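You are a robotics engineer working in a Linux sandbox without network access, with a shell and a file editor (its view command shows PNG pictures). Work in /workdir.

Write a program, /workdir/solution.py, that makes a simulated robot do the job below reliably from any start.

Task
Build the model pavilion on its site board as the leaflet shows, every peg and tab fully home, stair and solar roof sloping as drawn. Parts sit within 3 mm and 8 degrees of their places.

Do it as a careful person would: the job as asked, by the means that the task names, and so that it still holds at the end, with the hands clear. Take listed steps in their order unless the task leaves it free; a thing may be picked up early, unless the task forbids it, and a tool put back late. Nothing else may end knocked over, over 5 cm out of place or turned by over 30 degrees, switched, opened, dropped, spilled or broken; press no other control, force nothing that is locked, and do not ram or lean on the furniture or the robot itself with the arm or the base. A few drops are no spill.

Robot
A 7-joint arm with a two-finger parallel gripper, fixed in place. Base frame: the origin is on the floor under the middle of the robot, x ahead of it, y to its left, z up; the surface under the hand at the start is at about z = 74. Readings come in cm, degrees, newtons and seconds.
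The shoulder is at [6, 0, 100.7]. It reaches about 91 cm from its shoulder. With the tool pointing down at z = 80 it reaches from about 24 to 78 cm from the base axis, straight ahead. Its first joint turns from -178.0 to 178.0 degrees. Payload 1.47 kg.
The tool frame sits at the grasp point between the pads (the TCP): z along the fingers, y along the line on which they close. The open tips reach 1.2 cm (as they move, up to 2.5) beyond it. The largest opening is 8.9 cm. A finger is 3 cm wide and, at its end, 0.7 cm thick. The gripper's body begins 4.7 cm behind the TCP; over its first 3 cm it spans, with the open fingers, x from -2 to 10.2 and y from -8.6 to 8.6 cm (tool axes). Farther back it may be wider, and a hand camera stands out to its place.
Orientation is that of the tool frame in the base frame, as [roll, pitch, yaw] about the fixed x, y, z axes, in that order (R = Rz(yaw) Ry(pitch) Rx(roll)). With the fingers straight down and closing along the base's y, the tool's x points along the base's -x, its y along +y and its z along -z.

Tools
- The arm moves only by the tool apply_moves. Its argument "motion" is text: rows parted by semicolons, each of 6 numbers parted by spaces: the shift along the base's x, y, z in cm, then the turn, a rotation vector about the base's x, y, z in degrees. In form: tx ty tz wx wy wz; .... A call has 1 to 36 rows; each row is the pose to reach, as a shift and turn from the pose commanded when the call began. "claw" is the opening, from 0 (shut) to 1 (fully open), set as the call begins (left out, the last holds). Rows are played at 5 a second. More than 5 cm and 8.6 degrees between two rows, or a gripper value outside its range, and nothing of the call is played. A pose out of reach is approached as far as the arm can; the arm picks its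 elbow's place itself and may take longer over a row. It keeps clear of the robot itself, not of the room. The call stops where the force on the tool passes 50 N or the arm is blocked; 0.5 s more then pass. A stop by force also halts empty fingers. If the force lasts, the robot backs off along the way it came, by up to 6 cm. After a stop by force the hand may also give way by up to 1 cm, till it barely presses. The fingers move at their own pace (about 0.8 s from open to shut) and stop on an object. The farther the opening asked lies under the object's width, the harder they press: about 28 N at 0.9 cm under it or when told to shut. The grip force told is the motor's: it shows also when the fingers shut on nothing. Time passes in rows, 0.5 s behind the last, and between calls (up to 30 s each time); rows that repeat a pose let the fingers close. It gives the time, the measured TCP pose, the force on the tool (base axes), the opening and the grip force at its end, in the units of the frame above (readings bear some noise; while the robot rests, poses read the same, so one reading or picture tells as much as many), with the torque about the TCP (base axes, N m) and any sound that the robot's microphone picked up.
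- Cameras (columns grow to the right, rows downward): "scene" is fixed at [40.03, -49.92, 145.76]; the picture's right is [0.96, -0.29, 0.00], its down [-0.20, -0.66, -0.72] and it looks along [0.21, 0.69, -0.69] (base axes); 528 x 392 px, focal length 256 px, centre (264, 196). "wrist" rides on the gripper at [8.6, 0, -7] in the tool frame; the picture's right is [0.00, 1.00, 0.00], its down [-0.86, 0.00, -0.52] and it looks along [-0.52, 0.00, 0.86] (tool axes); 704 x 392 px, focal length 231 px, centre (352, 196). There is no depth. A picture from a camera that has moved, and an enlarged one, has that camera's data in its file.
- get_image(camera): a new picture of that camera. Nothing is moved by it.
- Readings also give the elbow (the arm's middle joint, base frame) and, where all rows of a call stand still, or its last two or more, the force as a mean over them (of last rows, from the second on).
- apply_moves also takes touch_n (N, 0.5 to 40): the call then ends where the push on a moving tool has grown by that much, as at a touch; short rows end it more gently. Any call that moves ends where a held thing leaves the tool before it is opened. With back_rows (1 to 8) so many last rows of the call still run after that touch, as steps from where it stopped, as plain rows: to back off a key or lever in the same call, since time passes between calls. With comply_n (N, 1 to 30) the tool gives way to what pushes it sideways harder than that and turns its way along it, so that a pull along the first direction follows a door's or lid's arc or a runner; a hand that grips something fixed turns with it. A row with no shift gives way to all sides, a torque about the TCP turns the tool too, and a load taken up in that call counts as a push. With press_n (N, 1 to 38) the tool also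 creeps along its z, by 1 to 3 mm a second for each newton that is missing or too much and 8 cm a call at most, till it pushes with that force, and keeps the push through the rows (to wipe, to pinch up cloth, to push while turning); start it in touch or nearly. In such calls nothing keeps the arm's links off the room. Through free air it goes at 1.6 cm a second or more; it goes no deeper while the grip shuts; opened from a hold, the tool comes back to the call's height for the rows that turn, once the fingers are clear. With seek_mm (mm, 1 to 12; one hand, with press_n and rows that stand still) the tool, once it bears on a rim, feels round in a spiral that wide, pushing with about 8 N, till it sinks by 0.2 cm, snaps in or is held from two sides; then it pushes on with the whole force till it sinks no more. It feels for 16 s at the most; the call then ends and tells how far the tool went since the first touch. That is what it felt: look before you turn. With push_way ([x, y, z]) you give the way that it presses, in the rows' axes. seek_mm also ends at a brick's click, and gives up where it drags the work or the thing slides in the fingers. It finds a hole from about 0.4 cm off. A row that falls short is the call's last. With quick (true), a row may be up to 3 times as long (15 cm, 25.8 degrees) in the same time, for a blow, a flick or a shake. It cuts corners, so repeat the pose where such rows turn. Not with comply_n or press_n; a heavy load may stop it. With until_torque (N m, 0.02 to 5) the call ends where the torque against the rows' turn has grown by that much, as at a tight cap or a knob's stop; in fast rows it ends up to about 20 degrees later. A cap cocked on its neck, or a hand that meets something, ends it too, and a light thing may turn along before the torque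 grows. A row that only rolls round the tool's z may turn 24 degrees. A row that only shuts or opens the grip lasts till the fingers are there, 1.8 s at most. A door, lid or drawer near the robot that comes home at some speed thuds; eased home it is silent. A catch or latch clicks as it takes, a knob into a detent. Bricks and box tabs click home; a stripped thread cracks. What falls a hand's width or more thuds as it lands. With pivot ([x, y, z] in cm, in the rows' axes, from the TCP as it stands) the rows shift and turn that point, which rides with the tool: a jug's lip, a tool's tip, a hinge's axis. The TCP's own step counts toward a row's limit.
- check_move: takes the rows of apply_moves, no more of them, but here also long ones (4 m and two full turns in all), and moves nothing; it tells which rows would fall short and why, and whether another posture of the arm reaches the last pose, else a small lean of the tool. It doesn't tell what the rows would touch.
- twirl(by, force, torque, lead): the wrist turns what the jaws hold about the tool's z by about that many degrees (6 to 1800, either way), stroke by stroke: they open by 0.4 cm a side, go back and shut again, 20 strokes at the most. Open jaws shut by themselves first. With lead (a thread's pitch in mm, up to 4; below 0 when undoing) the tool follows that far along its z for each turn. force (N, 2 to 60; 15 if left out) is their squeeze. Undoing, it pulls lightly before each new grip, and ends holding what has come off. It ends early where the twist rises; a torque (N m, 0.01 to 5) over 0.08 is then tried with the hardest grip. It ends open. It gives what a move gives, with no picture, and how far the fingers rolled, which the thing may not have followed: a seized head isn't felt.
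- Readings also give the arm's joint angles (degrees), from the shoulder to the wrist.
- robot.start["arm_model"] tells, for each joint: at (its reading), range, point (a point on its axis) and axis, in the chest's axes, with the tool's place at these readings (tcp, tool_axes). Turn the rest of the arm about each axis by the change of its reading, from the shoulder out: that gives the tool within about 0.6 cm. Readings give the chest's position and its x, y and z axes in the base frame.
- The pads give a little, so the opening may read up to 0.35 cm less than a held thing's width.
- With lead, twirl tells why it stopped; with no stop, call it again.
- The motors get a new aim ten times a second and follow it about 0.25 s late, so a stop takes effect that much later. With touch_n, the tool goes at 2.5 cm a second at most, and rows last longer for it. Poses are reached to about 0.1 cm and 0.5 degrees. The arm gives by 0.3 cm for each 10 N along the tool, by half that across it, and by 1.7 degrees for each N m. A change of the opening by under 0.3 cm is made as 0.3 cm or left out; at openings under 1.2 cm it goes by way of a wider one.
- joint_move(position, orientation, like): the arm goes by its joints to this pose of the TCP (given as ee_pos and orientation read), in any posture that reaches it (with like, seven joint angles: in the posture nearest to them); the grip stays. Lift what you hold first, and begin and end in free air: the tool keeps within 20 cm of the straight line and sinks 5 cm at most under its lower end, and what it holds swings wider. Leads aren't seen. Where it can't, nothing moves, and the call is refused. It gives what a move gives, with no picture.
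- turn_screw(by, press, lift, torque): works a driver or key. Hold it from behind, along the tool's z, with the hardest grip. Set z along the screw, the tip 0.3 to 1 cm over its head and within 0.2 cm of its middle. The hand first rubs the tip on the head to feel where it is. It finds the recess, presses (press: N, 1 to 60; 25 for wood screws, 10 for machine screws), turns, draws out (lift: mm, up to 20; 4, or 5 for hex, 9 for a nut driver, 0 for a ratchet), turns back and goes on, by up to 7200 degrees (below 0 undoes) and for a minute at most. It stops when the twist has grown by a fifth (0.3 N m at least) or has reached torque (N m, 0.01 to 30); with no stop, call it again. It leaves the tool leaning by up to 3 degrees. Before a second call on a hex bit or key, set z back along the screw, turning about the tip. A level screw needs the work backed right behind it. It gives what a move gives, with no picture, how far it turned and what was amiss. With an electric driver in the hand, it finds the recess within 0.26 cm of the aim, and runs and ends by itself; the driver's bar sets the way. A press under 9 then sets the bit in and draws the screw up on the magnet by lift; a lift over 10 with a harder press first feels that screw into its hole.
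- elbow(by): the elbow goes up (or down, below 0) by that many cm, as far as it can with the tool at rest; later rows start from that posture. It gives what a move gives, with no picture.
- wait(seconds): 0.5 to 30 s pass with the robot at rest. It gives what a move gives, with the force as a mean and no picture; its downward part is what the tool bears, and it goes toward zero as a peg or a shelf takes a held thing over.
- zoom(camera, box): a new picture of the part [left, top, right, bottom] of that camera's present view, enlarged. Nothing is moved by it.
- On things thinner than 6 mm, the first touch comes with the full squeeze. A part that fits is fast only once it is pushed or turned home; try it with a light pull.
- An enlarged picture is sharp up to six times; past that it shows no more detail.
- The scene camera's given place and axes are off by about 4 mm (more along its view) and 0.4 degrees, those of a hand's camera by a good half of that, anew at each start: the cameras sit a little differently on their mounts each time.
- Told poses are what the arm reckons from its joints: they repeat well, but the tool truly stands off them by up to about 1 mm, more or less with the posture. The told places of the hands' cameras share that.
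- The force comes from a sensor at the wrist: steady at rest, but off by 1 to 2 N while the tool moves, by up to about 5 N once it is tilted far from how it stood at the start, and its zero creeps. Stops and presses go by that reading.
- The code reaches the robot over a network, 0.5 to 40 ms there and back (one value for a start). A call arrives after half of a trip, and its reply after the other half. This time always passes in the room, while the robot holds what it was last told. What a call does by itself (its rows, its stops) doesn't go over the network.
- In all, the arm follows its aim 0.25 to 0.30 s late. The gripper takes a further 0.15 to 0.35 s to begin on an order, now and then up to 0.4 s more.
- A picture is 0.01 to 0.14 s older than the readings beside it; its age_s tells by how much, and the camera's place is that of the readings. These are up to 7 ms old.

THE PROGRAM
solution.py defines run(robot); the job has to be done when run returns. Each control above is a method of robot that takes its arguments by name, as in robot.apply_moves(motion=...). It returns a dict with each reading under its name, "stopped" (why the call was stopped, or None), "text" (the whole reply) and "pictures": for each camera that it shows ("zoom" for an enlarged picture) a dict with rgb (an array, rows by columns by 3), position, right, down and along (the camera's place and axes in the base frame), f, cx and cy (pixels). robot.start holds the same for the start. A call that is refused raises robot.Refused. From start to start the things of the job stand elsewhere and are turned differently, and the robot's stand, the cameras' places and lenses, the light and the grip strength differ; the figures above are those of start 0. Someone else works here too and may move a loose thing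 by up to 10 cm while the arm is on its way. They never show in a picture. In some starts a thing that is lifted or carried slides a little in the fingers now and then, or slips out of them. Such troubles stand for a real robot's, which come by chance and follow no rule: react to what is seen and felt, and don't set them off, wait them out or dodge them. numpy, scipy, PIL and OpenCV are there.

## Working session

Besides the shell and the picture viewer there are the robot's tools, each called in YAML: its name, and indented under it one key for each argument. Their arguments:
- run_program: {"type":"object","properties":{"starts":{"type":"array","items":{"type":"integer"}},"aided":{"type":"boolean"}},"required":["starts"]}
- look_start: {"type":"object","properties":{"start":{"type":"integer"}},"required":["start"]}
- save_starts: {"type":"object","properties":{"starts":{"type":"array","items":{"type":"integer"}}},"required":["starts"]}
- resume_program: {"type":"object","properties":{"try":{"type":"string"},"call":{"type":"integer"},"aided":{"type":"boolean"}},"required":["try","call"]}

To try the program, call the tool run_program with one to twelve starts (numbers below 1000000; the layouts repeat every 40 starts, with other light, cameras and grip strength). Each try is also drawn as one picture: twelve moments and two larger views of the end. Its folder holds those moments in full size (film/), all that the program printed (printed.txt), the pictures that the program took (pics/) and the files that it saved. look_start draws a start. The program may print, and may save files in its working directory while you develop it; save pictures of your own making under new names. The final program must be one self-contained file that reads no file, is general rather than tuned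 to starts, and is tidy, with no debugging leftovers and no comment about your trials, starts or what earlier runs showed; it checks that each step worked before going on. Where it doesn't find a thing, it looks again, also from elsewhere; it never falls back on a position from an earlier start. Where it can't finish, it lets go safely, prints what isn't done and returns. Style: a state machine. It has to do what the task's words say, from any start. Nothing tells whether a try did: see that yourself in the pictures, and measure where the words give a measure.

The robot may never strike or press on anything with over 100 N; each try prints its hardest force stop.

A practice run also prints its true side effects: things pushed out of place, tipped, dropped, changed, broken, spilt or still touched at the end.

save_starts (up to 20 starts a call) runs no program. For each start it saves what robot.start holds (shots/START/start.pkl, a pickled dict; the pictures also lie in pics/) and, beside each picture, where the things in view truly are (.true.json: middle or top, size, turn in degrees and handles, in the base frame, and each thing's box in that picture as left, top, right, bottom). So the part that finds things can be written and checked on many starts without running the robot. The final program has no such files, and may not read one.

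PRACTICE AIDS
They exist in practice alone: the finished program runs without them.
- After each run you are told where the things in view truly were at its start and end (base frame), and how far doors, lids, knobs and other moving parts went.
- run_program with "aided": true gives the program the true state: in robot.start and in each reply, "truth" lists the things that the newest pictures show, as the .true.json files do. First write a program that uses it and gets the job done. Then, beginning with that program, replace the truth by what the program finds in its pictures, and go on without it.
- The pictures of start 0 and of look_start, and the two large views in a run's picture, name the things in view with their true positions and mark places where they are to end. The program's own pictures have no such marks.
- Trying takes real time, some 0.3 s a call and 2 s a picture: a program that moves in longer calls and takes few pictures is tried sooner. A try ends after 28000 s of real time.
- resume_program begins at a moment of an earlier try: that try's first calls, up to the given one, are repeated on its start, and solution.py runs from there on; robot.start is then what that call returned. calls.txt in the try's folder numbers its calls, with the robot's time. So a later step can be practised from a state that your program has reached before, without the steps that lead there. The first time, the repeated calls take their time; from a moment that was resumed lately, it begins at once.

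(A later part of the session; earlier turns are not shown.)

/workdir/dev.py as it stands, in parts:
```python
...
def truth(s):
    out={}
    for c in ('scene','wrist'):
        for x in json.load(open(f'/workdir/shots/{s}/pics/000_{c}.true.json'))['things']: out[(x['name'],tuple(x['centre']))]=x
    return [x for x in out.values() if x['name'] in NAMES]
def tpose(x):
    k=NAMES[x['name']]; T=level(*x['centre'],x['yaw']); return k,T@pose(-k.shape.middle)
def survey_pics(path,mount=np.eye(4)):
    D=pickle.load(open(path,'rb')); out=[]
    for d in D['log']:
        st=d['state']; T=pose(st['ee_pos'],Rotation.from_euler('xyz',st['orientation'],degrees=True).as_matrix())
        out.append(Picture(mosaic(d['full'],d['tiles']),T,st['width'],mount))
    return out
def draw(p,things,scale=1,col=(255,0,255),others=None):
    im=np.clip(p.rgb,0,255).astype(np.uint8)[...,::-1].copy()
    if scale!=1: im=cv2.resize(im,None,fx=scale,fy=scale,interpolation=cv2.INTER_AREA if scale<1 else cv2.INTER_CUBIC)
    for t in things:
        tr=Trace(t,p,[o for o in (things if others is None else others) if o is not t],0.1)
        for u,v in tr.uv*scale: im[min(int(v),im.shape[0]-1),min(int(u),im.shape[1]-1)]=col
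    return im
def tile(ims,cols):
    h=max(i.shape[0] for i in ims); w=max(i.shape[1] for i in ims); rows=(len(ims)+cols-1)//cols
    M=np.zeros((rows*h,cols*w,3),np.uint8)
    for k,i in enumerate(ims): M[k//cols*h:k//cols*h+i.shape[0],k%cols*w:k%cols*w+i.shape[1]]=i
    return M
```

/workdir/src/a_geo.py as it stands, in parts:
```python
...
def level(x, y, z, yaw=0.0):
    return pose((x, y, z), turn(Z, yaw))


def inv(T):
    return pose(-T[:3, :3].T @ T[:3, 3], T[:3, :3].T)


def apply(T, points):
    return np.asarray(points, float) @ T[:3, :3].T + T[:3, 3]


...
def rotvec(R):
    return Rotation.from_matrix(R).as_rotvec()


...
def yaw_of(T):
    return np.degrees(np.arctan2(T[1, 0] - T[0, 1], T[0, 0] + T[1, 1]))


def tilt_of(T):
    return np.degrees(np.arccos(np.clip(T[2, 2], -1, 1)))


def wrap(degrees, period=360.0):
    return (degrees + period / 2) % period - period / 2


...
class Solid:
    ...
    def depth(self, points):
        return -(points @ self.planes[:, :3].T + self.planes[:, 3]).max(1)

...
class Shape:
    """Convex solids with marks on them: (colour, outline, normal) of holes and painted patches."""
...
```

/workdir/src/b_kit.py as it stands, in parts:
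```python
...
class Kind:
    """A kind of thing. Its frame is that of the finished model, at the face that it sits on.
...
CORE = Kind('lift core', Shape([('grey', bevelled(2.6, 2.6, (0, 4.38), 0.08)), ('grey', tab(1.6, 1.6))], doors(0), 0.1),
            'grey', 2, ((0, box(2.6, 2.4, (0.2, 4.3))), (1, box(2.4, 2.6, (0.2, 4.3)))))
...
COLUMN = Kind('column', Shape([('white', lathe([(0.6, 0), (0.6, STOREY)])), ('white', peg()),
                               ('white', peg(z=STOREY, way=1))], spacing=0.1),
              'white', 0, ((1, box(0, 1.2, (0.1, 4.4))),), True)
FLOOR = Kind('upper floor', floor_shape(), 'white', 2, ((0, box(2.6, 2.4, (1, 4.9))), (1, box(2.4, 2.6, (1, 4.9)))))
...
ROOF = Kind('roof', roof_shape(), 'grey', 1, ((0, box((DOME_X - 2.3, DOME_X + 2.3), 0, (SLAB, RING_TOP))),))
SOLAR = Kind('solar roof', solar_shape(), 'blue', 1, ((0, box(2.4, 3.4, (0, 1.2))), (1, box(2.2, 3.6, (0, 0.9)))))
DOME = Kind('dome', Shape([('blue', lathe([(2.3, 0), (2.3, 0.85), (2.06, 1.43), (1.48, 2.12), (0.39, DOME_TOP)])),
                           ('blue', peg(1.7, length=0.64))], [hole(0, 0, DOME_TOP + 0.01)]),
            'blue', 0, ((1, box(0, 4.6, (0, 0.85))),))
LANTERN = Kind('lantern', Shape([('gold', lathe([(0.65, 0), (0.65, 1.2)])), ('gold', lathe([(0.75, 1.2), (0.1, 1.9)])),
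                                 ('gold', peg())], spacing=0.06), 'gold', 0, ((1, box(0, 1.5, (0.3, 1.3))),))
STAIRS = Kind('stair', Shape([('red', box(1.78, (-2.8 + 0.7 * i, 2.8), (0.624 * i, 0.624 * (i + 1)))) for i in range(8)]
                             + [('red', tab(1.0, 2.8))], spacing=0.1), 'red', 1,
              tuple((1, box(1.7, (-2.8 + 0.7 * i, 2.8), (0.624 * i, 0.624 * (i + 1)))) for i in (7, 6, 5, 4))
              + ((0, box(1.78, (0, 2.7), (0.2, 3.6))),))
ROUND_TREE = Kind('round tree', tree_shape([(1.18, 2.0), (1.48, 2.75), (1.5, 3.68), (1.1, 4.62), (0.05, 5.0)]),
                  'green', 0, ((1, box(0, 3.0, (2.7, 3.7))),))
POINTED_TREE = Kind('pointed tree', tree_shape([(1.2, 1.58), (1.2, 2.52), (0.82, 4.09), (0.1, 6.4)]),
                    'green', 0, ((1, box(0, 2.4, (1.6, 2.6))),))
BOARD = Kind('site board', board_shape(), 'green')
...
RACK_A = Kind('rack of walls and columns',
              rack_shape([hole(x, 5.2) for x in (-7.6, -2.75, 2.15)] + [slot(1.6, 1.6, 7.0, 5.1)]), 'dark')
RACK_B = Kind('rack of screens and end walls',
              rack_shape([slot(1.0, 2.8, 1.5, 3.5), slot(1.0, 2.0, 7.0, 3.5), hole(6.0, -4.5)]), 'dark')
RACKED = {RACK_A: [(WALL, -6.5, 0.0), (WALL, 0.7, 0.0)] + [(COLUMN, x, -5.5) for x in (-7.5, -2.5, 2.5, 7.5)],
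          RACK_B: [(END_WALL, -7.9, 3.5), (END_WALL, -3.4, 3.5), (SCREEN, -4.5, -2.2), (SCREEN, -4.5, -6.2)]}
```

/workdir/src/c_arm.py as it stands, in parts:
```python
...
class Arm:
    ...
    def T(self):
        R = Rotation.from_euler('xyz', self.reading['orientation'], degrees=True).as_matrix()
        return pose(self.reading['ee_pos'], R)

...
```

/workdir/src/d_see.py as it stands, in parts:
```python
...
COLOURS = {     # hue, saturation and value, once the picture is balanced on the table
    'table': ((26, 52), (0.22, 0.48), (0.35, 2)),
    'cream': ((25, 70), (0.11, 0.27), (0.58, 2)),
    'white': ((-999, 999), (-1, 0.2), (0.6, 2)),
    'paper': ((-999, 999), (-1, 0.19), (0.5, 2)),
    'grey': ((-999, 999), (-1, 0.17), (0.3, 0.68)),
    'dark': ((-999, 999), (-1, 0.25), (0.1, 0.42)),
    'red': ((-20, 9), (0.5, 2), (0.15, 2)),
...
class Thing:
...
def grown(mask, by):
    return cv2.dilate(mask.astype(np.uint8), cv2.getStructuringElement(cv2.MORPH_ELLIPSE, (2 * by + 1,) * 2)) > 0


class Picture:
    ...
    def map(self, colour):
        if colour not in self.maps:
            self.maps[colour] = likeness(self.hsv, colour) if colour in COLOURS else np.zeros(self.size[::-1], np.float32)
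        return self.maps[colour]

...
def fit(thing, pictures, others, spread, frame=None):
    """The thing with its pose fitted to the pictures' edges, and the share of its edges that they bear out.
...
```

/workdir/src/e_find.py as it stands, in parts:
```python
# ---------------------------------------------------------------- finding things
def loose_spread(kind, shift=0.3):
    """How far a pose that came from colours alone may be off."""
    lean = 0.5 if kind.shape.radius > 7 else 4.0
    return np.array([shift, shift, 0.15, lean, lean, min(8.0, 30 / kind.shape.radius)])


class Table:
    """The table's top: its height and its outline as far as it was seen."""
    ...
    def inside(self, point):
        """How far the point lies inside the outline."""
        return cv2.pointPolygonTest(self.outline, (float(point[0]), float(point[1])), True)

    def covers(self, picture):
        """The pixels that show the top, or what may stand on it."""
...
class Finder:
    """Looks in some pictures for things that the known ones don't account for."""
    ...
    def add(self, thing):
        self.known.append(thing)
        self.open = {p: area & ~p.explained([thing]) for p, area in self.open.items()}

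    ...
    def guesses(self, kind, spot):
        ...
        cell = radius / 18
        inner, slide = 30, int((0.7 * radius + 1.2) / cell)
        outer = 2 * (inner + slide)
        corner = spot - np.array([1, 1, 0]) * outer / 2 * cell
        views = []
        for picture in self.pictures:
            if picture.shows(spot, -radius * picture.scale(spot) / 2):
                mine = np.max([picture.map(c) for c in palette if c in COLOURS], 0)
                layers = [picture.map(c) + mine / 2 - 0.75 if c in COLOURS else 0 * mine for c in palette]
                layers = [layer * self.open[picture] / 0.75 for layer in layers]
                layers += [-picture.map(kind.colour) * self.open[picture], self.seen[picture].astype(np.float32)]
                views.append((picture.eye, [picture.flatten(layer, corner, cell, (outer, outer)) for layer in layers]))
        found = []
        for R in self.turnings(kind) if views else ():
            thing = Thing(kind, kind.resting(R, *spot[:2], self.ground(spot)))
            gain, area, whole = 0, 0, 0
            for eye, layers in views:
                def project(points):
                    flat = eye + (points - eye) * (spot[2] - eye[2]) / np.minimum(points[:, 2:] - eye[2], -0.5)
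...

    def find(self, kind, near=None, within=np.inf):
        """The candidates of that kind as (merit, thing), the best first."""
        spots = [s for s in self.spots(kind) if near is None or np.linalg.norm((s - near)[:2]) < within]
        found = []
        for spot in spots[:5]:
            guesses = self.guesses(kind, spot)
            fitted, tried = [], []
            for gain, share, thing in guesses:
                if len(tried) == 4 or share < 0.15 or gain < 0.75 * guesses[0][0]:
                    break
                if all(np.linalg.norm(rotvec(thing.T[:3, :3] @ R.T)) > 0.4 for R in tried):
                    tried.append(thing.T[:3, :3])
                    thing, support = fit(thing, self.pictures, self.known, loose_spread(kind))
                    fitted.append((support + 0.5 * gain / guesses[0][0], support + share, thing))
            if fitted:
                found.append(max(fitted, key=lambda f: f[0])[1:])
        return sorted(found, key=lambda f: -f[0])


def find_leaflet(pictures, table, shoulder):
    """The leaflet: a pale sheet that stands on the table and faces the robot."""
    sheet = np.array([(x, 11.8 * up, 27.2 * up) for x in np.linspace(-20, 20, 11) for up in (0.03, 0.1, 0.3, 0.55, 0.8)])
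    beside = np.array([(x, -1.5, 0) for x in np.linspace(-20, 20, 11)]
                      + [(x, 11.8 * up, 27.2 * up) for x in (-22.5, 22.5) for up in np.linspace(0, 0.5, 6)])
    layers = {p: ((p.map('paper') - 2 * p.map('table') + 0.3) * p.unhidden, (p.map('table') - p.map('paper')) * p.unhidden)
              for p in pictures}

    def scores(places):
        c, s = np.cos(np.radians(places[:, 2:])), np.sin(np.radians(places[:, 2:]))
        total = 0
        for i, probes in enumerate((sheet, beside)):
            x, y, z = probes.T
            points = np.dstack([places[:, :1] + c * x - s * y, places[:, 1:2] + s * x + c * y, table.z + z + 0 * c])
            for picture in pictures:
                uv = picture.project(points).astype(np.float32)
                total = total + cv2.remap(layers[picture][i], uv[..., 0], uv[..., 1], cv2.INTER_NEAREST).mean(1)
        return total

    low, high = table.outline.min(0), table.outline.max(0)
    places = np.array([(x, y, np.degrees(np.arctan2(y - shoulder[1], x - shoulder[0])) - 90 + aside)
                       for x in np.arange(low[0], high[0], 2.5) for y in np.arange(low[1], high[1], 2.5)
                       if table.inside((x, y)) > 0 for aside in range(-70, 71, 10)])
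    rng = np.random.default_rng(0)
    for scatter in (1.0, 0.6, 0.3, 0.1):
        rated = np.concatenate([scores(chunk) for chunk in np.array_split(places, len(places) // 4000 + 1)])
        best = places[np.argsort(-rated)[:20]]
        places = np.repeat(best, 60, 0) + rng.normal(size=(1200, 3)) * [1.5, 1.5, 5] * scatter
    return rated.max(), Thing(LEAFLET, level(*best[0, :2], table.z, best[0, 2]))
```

View /workdir/tmp/m.png

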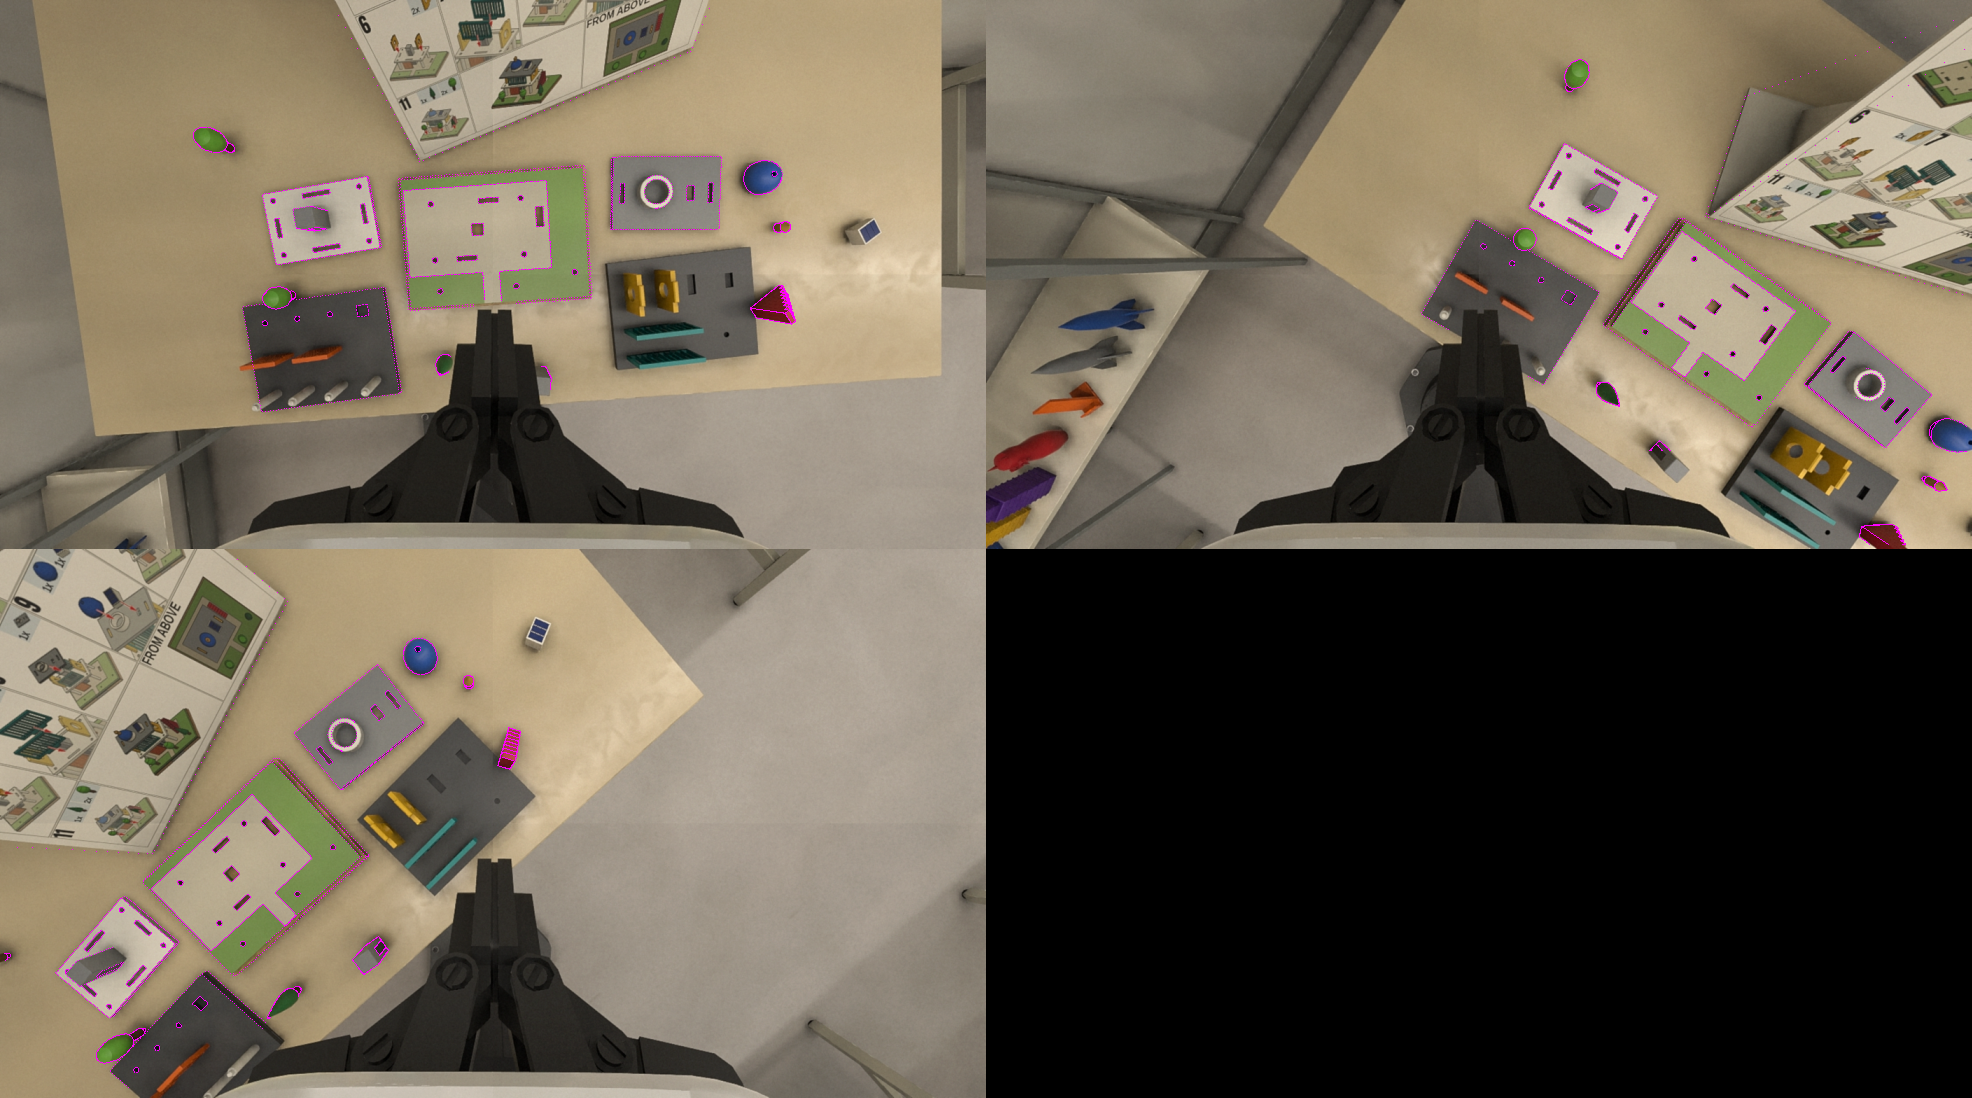

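```bash
cd /workdir && cat > tmp/t2.py <<'EOF'
exec(open('dev.py').read())
ims=[]
for s in map(int,sys.argv[2:]):
    P=survey_pics(f'runs/008_start{s}/sv.pkl')
    tb=Table(74.0,P,np.array([-100,-120.]))
    for p in P:
        im=np.dstack([p.map(c) for c in sys.argv[1].split(',')])*255
        im=im.astype(np.uint8); c=tb.covers(p); im[grown(c,3)&~c]=255
        ims.append(cv2.resize(im,None,fx=.4,fy=.4,interpolation=cv2.INTER_AREA))
cv2.imwrite('tmp/m.png',tile(ims,3))
EOF
python3 tmp/t2.py blue,table,dark 0 2 8
```

```text
(no output)
```

View /workdir/tmp/m.png

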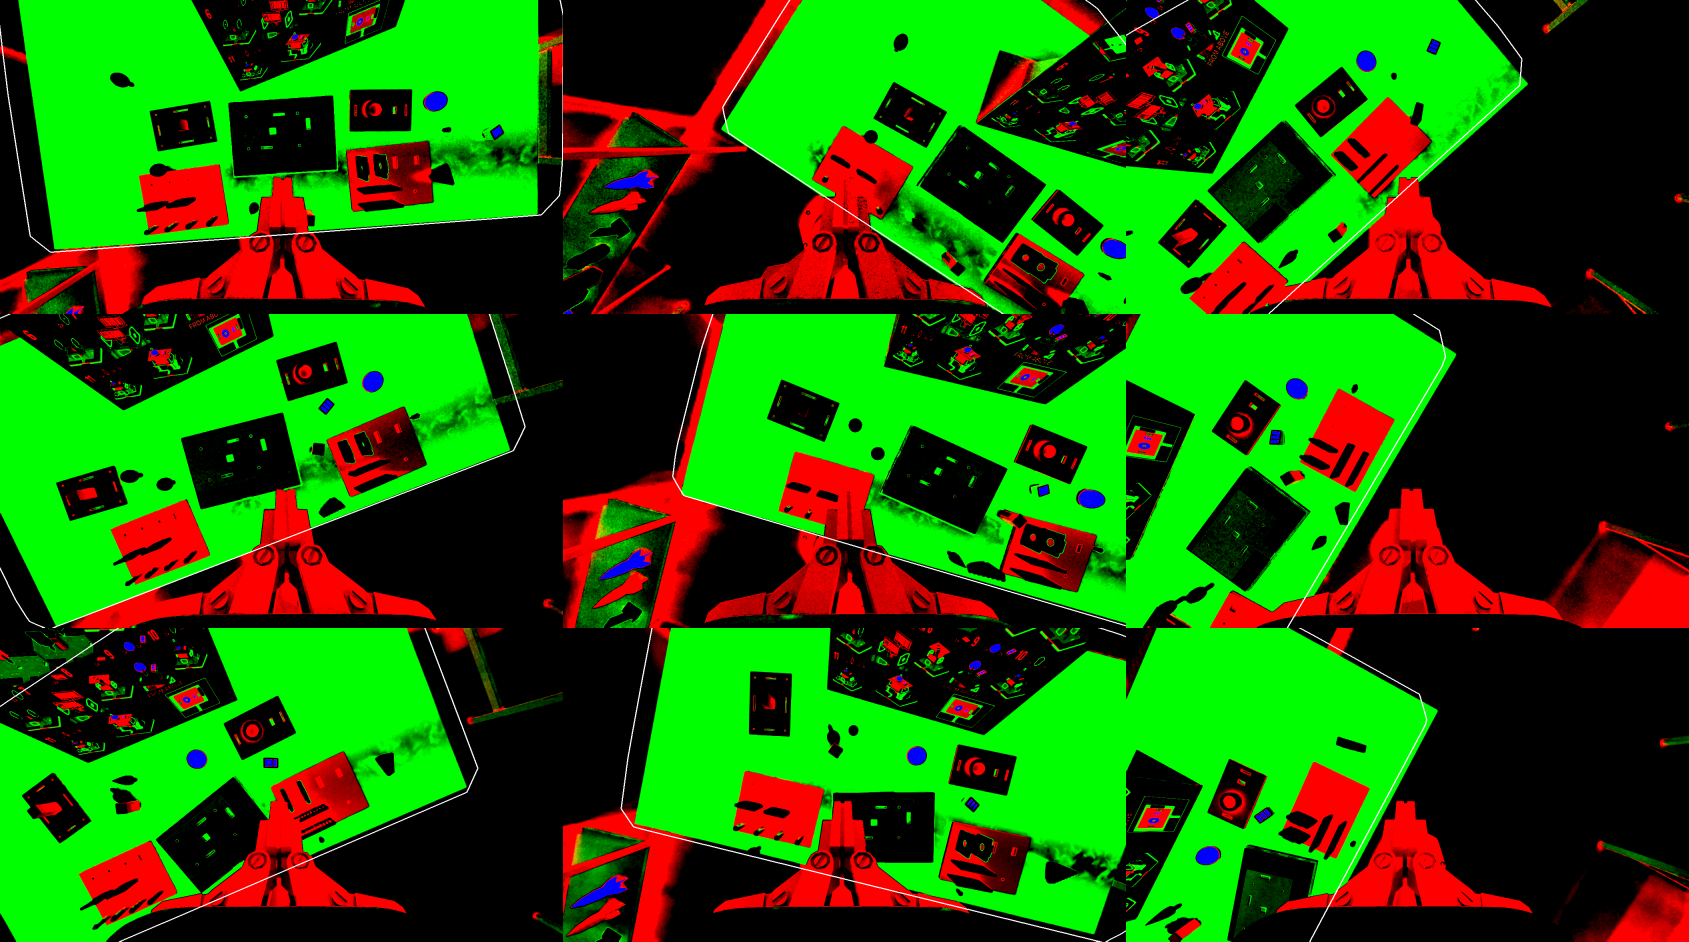

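```bash
cd /workdir && python3 - <<'EOF'
s=open('src/d_see.py').read()
s=s.replace("'dark': ((-999, 999), (-1, 0.25), (0.1, 0.42))","'dark': ((-999, 999), (-1, 0.22), (0.1, 0.5))")
s=s.replace("'white': ((-999, 999), (-1, 0.2), (0.6, 2))","'white': ((-999, 999), (-1, 0.21), (0.55, 2))")
open('src/d_see.py','w').write(s)
s=open('src/e_find.py').read()
s=s.replace('''                layers = [picture.map(c) + mine / 2 - 0.75 if c in COLOURS else 0 * mine for c in palette]
                layers = [layer * self.open[picture] / 0.75 for layer in layers]
''','''                layers = [(4 * picture.map(c) + 2 * mine) / 3 - 1 if c in COLOURS else 0 * mine for c in palette]
                layers = [np.clip(layer, -1 if c == kind.colour else -0.25, 1) * self.open[picture]
                          for c, layer in zip(palette, layers)]
''')
i=s.index('    def find(self, kind'); j=s.index('def find_leaflet')
s=s[:i]+'''    def possible(self, thing):
        """Whether the thing is on the table and takes no known thing's room."""
        shape = thing.kind.shape
        inner = apply(thing.T, np.vstack([(s.points + 2 * s.points.mean(0)) / 3 for s in shape.solids]))
        taken = np.zeros(len(inner), bool)
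        for other in self.known:
            for solid in other.kind.shape.solids:
                taken |= solid.depth(apply(inv(other.T), inner)) > 0.05
        return self.table.inside(thing.middle) > -1 and taken.mean() < 0.25

    def find(self, kind, near=None, within=np.inf):
        """The best thing of that kind and its merit."""
        spots = [s for s in self.spots(kind) if near is None or np.linalg.norm((s - near)[:2]) < within]
        best, merit = None, 0
        for spot in spots[:6]:
            guesses = self.guesses(kind, spot)
            fitted, tried = [], []
            for gain, share, thing in guesses:
                if len(tried) == 4 or share < 0.12 or gain < 0.75 * guesses[0][0]:
                    break
                if self.possible(thing) and all(np.linalg.norm(rotvec(thing.T[:3, :3] @ R.T)) > 0.4 for R in tried):
                    tried.append(thing.T[:3, :3])
                    thing, support = fit(thing, self.pictures, self.known, loose_spread(kind))
                    fitted.append((support + 0.5 * gain / guesses[0][0], support + share, thing))
            if fitted:
                _, own, thing = max(fitted, key=lambda f: f[0])
                if own > merit:
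                    best, merit = thing, own
            if merit > SURE:
                break
        return best, merit


'''+s[j:]
s=s.replace('''def loose_spread(''','''LIKELY, SURE = 0.9, 1.35     # merits of a find: its share of fitting colour plus its share of fitting edges


def loaded(rack, places):
    """A rack and the parts at these places in it, as one kind."""
    solids = [(s.colour, s.points) for s in rack.shape.solids]
    solids += [(s.colour, apply(T, s.points)) for kind, T in places for s in kind.shape.solids]
    return Kind(rack.name, Shape(solids, rack.shape.marks, 0.4), rack.colour)


def loose_spread(''')
open('src/e_find.py','w').write(s)
EOF
cat > tmp/t1.py <<'EOF'
exec(open('dev.py').read())
for s in map(int,sys.argv[1:]):
    P=survey_pics(f'runs/008_start{s}/sv.pkl')
    t0=time.time()
    tb=Table(74.0,P,np.array([-100,-120.]))
    sc,lf=find_leaflet(P,tb,np.array([6,0,100])); out=[f'leaflet {sc:.1f}']
    F=Finder(P,tb,[lf]); tr=[(tpose(x)[0],x) for x in truth(s)]
    for k in (BOARD,RACK_A,RACK_B,FLOOR,ROOF,DOME,STAIRS,ROUND_TREE,ROUND_TREE,POINTED_TREE,SOLAR,CORE,LANTERN):
        if k in RACKED:
            pl=[(kk,level(x,y,0)) for kk,x,y in RACKED[k]]; t,m=F.find(loaded(k,pl))
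            if t is not None and m>LIKELY:
                F.add(Thing(k,t.T)); [F.add(Thing(kk,t.T@T)) for kk,T in pl]; t=F.known[-1]
        else:
            t,m=F.find(k)
            if t is not None and m>LIKELY: F.add(t)
        e=''
        if t is not None:
            c=[(np.linalg.norm(t.middle-x['centre']),x) for kk,x in tr if kk is t.kind]
            if c:
                d,x=min(c,key=lambda c:c[0]); e=f' d{d:.1f}'
                if t.kind.turns: e+=f' y{wrap(yaw_of(t.T)-x["yaw"],360/t.kind.turns):.0f}'
            if tilt_of(t.T)>5: e+=f' T{tilt_of(t.T):.0f}'
        out.append(f'{k.name[:7]} {m:.2f}{e}')
    # second best
    fa=[f'{k.name[:5]} {F.find(k)[1]:.2f}' for k in (CORE,LANTERN,SOLAR,COLUMN,ROUND_TREE)]
    print(s,'; '.join(out),round(time.time()-t0),'| false',fa,flush=True)
    cv2.imwrite(f'tmp/f{s}.png',tile([draw(p,F.known,0.7) for p in P],2))
EOF
export OMP_NUM_THREADS=1 OPENBLAS_NUM_THREADS=1; (python3 tmp/t1.py 0 1 2 3 4 > tmp/o1.txt 2>&1 &  python3 tmp/t1.py 5 6 7 8 9 > tmp/o2.txt 2>&1; wait); cat tmp/o1.txt tmp/o2.txt
```

```text
0 leaflet 4.2; site bo 1.66 d0.3 y-1; rack of 1.53 d0.2; rack of 1.56 d0.2 y0; upper f 1.48; roof 1.53; dome 1.56; stair 1.40 d0.2 y-0 T7; round t 1.63 d0.3; round t 1.77 d0.3; pointed 1.34 d0.2; solar r 1.19; lift co 1.24 d0.2 y0; lantern 1.41 19 | false ['lift  0.99', 'lante 0.00', 'solar 0.00', 'colum 0.50', 'round 0.00']
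1 leaflet 4.9; site bo 1.70 d0.2 y0; rack of 1.55 d0.1; rack of 1.68 d0.3 y1; upper f 1.43; roof 1.63; dome 1.75; stair 1.38 d0.3 y0; round t 1.68 d0.2; round t 1.70 d0.2; pointed 1.46 d0.1; solar r 1.15 T94; lift co 0.96 d0.3 y-89; lantern 1.53 18 | false ['lift  0.48', 'lante 0.00', 'solar 1.08', 'colum 0.00', 'round 0.00']
2 leaflet 4.1; site bo 1.43 d0.1 y-0; rack of 1.49 d0.1; rack of 1.32 d0.3 y0; upper f 1.38; roof 1.52; dome 1.54; stair 1.06 d0.4 y0; round t 1.36 d0.2; round t 1.36 d0.2; pointed 1.28 d0.5; solar r 1.22; lift co 1.24 d56.3 y26 T90; lantern 1.05 T84 20 | false ['lift  1.19', 'lante 0.00', 'solar 0.00', 'colum 0.52', 'round 0.00']
3 leaflet 5.0; site bo 1.50 d0.2 y1; rack of 1.48 d0.2; rack of 1.42 d0.3 y0; upper f 1.45; roof 1.46; dome 1.55; stair 1.52 d0.4 y1; round t 1.49 d0.2; round t 1.44 d0.2; pointed 1.50 d0.2; solar r 0.00; lift co 0.82 d54.3 y-12 T92; lantern 1.49 17 | false ['lift  0.82', 'lante 0.00', 'solar 0.00', 'colum 0.69', 'round 0.00']
4 leaflet 3.5; site bo 1.63 d0.2 y-0; rack of 1.52 d0.2; rack of 1.40 d0.1 y0; upper f 1.42; roof 1.65; dome 1.64; stair 1.34 d0.2 y-0; round t 1.70 d0.1; round t 1.52 d0.2; pointed 1.42 d0.2; solar r 1.09; lift co 1.31 d0.1 y-1; lantern 1.35 18 | false ['lift  0.66', 'lante 0.00', 'solar 0.00', 'colum 0.59', 'round 0.00']
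5 leaflet 2.7; site bo 1.57 d0.6 y-0; rack of 1.50 d0.5; rack of 1.43 d0.6 y-0; upper f 1.37; roof 1.60; dome 1.48; stair 1.37 d0.7 y-0; round t 1.50 d0.6; round t 1.62 d0.4; pointed 1.35 d0.5; solar r 0.70 T89; lift co 0.97 d0.4 y0; lantern 1.11 27 | false ['lift  0.00', 'lante 0.00', 'solar 0.70', 'colum 0.49', 'round 0.42']
6 leaflet 3.6; site bo 1.24 d0.5 y0; rack of 1.37 d0.5; rack of 1.11 d0.3 y1; upper f 1.18; roof 1.24; dome 1.12; stair 0.98 d0.5 y-0; round t 1.56 d0.8; round t 1.39 d0.6; pointed 1.23 d1.0; solar r 0.91 T91; lift co 1.14 d0.6 y1; lantern 0.78 31 | false ['lift  0.93', 'lante 0.78', 'solar 0.00', 'colum 0.00', 'round 0.00']
7 leaflet 4.1; site bo 1.50 d0.5 y0; rack of 1.53 d0.5; rack of 1.08 d0.3 y0; upper f 1.32; roof 1.27; dome 1.24; stair 1.06 d0.2 y-5 T9; round t 1.72 d0.7; round t 0.00; pointed 0.00; solar r 1.02 T21; lift co 0.88 d39.9 y66 T178; lantern 0.95 26 | false ['lift  0.88', 'lante 0.00', 'solar 0.00', 'colum 0.57', 'round 0.00']
8 leaflet 4.4; site bo 1.53 d0.9 y-0; rack of 1.54 d0.8; rack of 1.39 d0.9 y0; upper f 1.41; roof 1.51; dome 1.27; stair 1.07 d0.9 y-179 T84; round t 1.41 d0.4; round t 0.74 d0.3 T90; pointed 1.09 d0.8; solar r 0.87; lift co 1.25 d0.5 y-0; lantern 0.81 T128 22 | false ['lift  1.00', 'lante 0.81', 'solar 0.87', 'colum 0.00', 'round 0.92']
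9 leaflet 4.4; site bo 1.57 d0.2 y0; rack of 1.60; rack of 1.58 d0.2 y1; upper f 1.35 d0.1 y-0; roof 1.55 d0.3 y0; dome 1.66; stair 0.00; round t 1.63 d0.1; round t 1.56 d0.2; pointed 0.00; solar r 0.00; lift co 0.60 d35.8 y-12 T94; lantern 1.25 d0.3 16 | false ['lift  0.60', 'lante 0.00', 'solar 0.00', 'colum 0.00', 'round 0.00']
```

```bash
cd /workdir && python3 -c "
import cv2,numpy as np
a=[cv2.imread(f'tmp/f{s}.png') for s in (2,3,1,9)]
h,w=a[0].shape[0]//2,a[0].shape[1]//2
cv2.imwrite('tmp/m.png',np.vstack([np.hstack([a[0][:h,w:],a[1][:h,:w]]),np.hstack([a[2][h:,:w],a[3][:h,:w]])]))"
```

```text
(no output)
```

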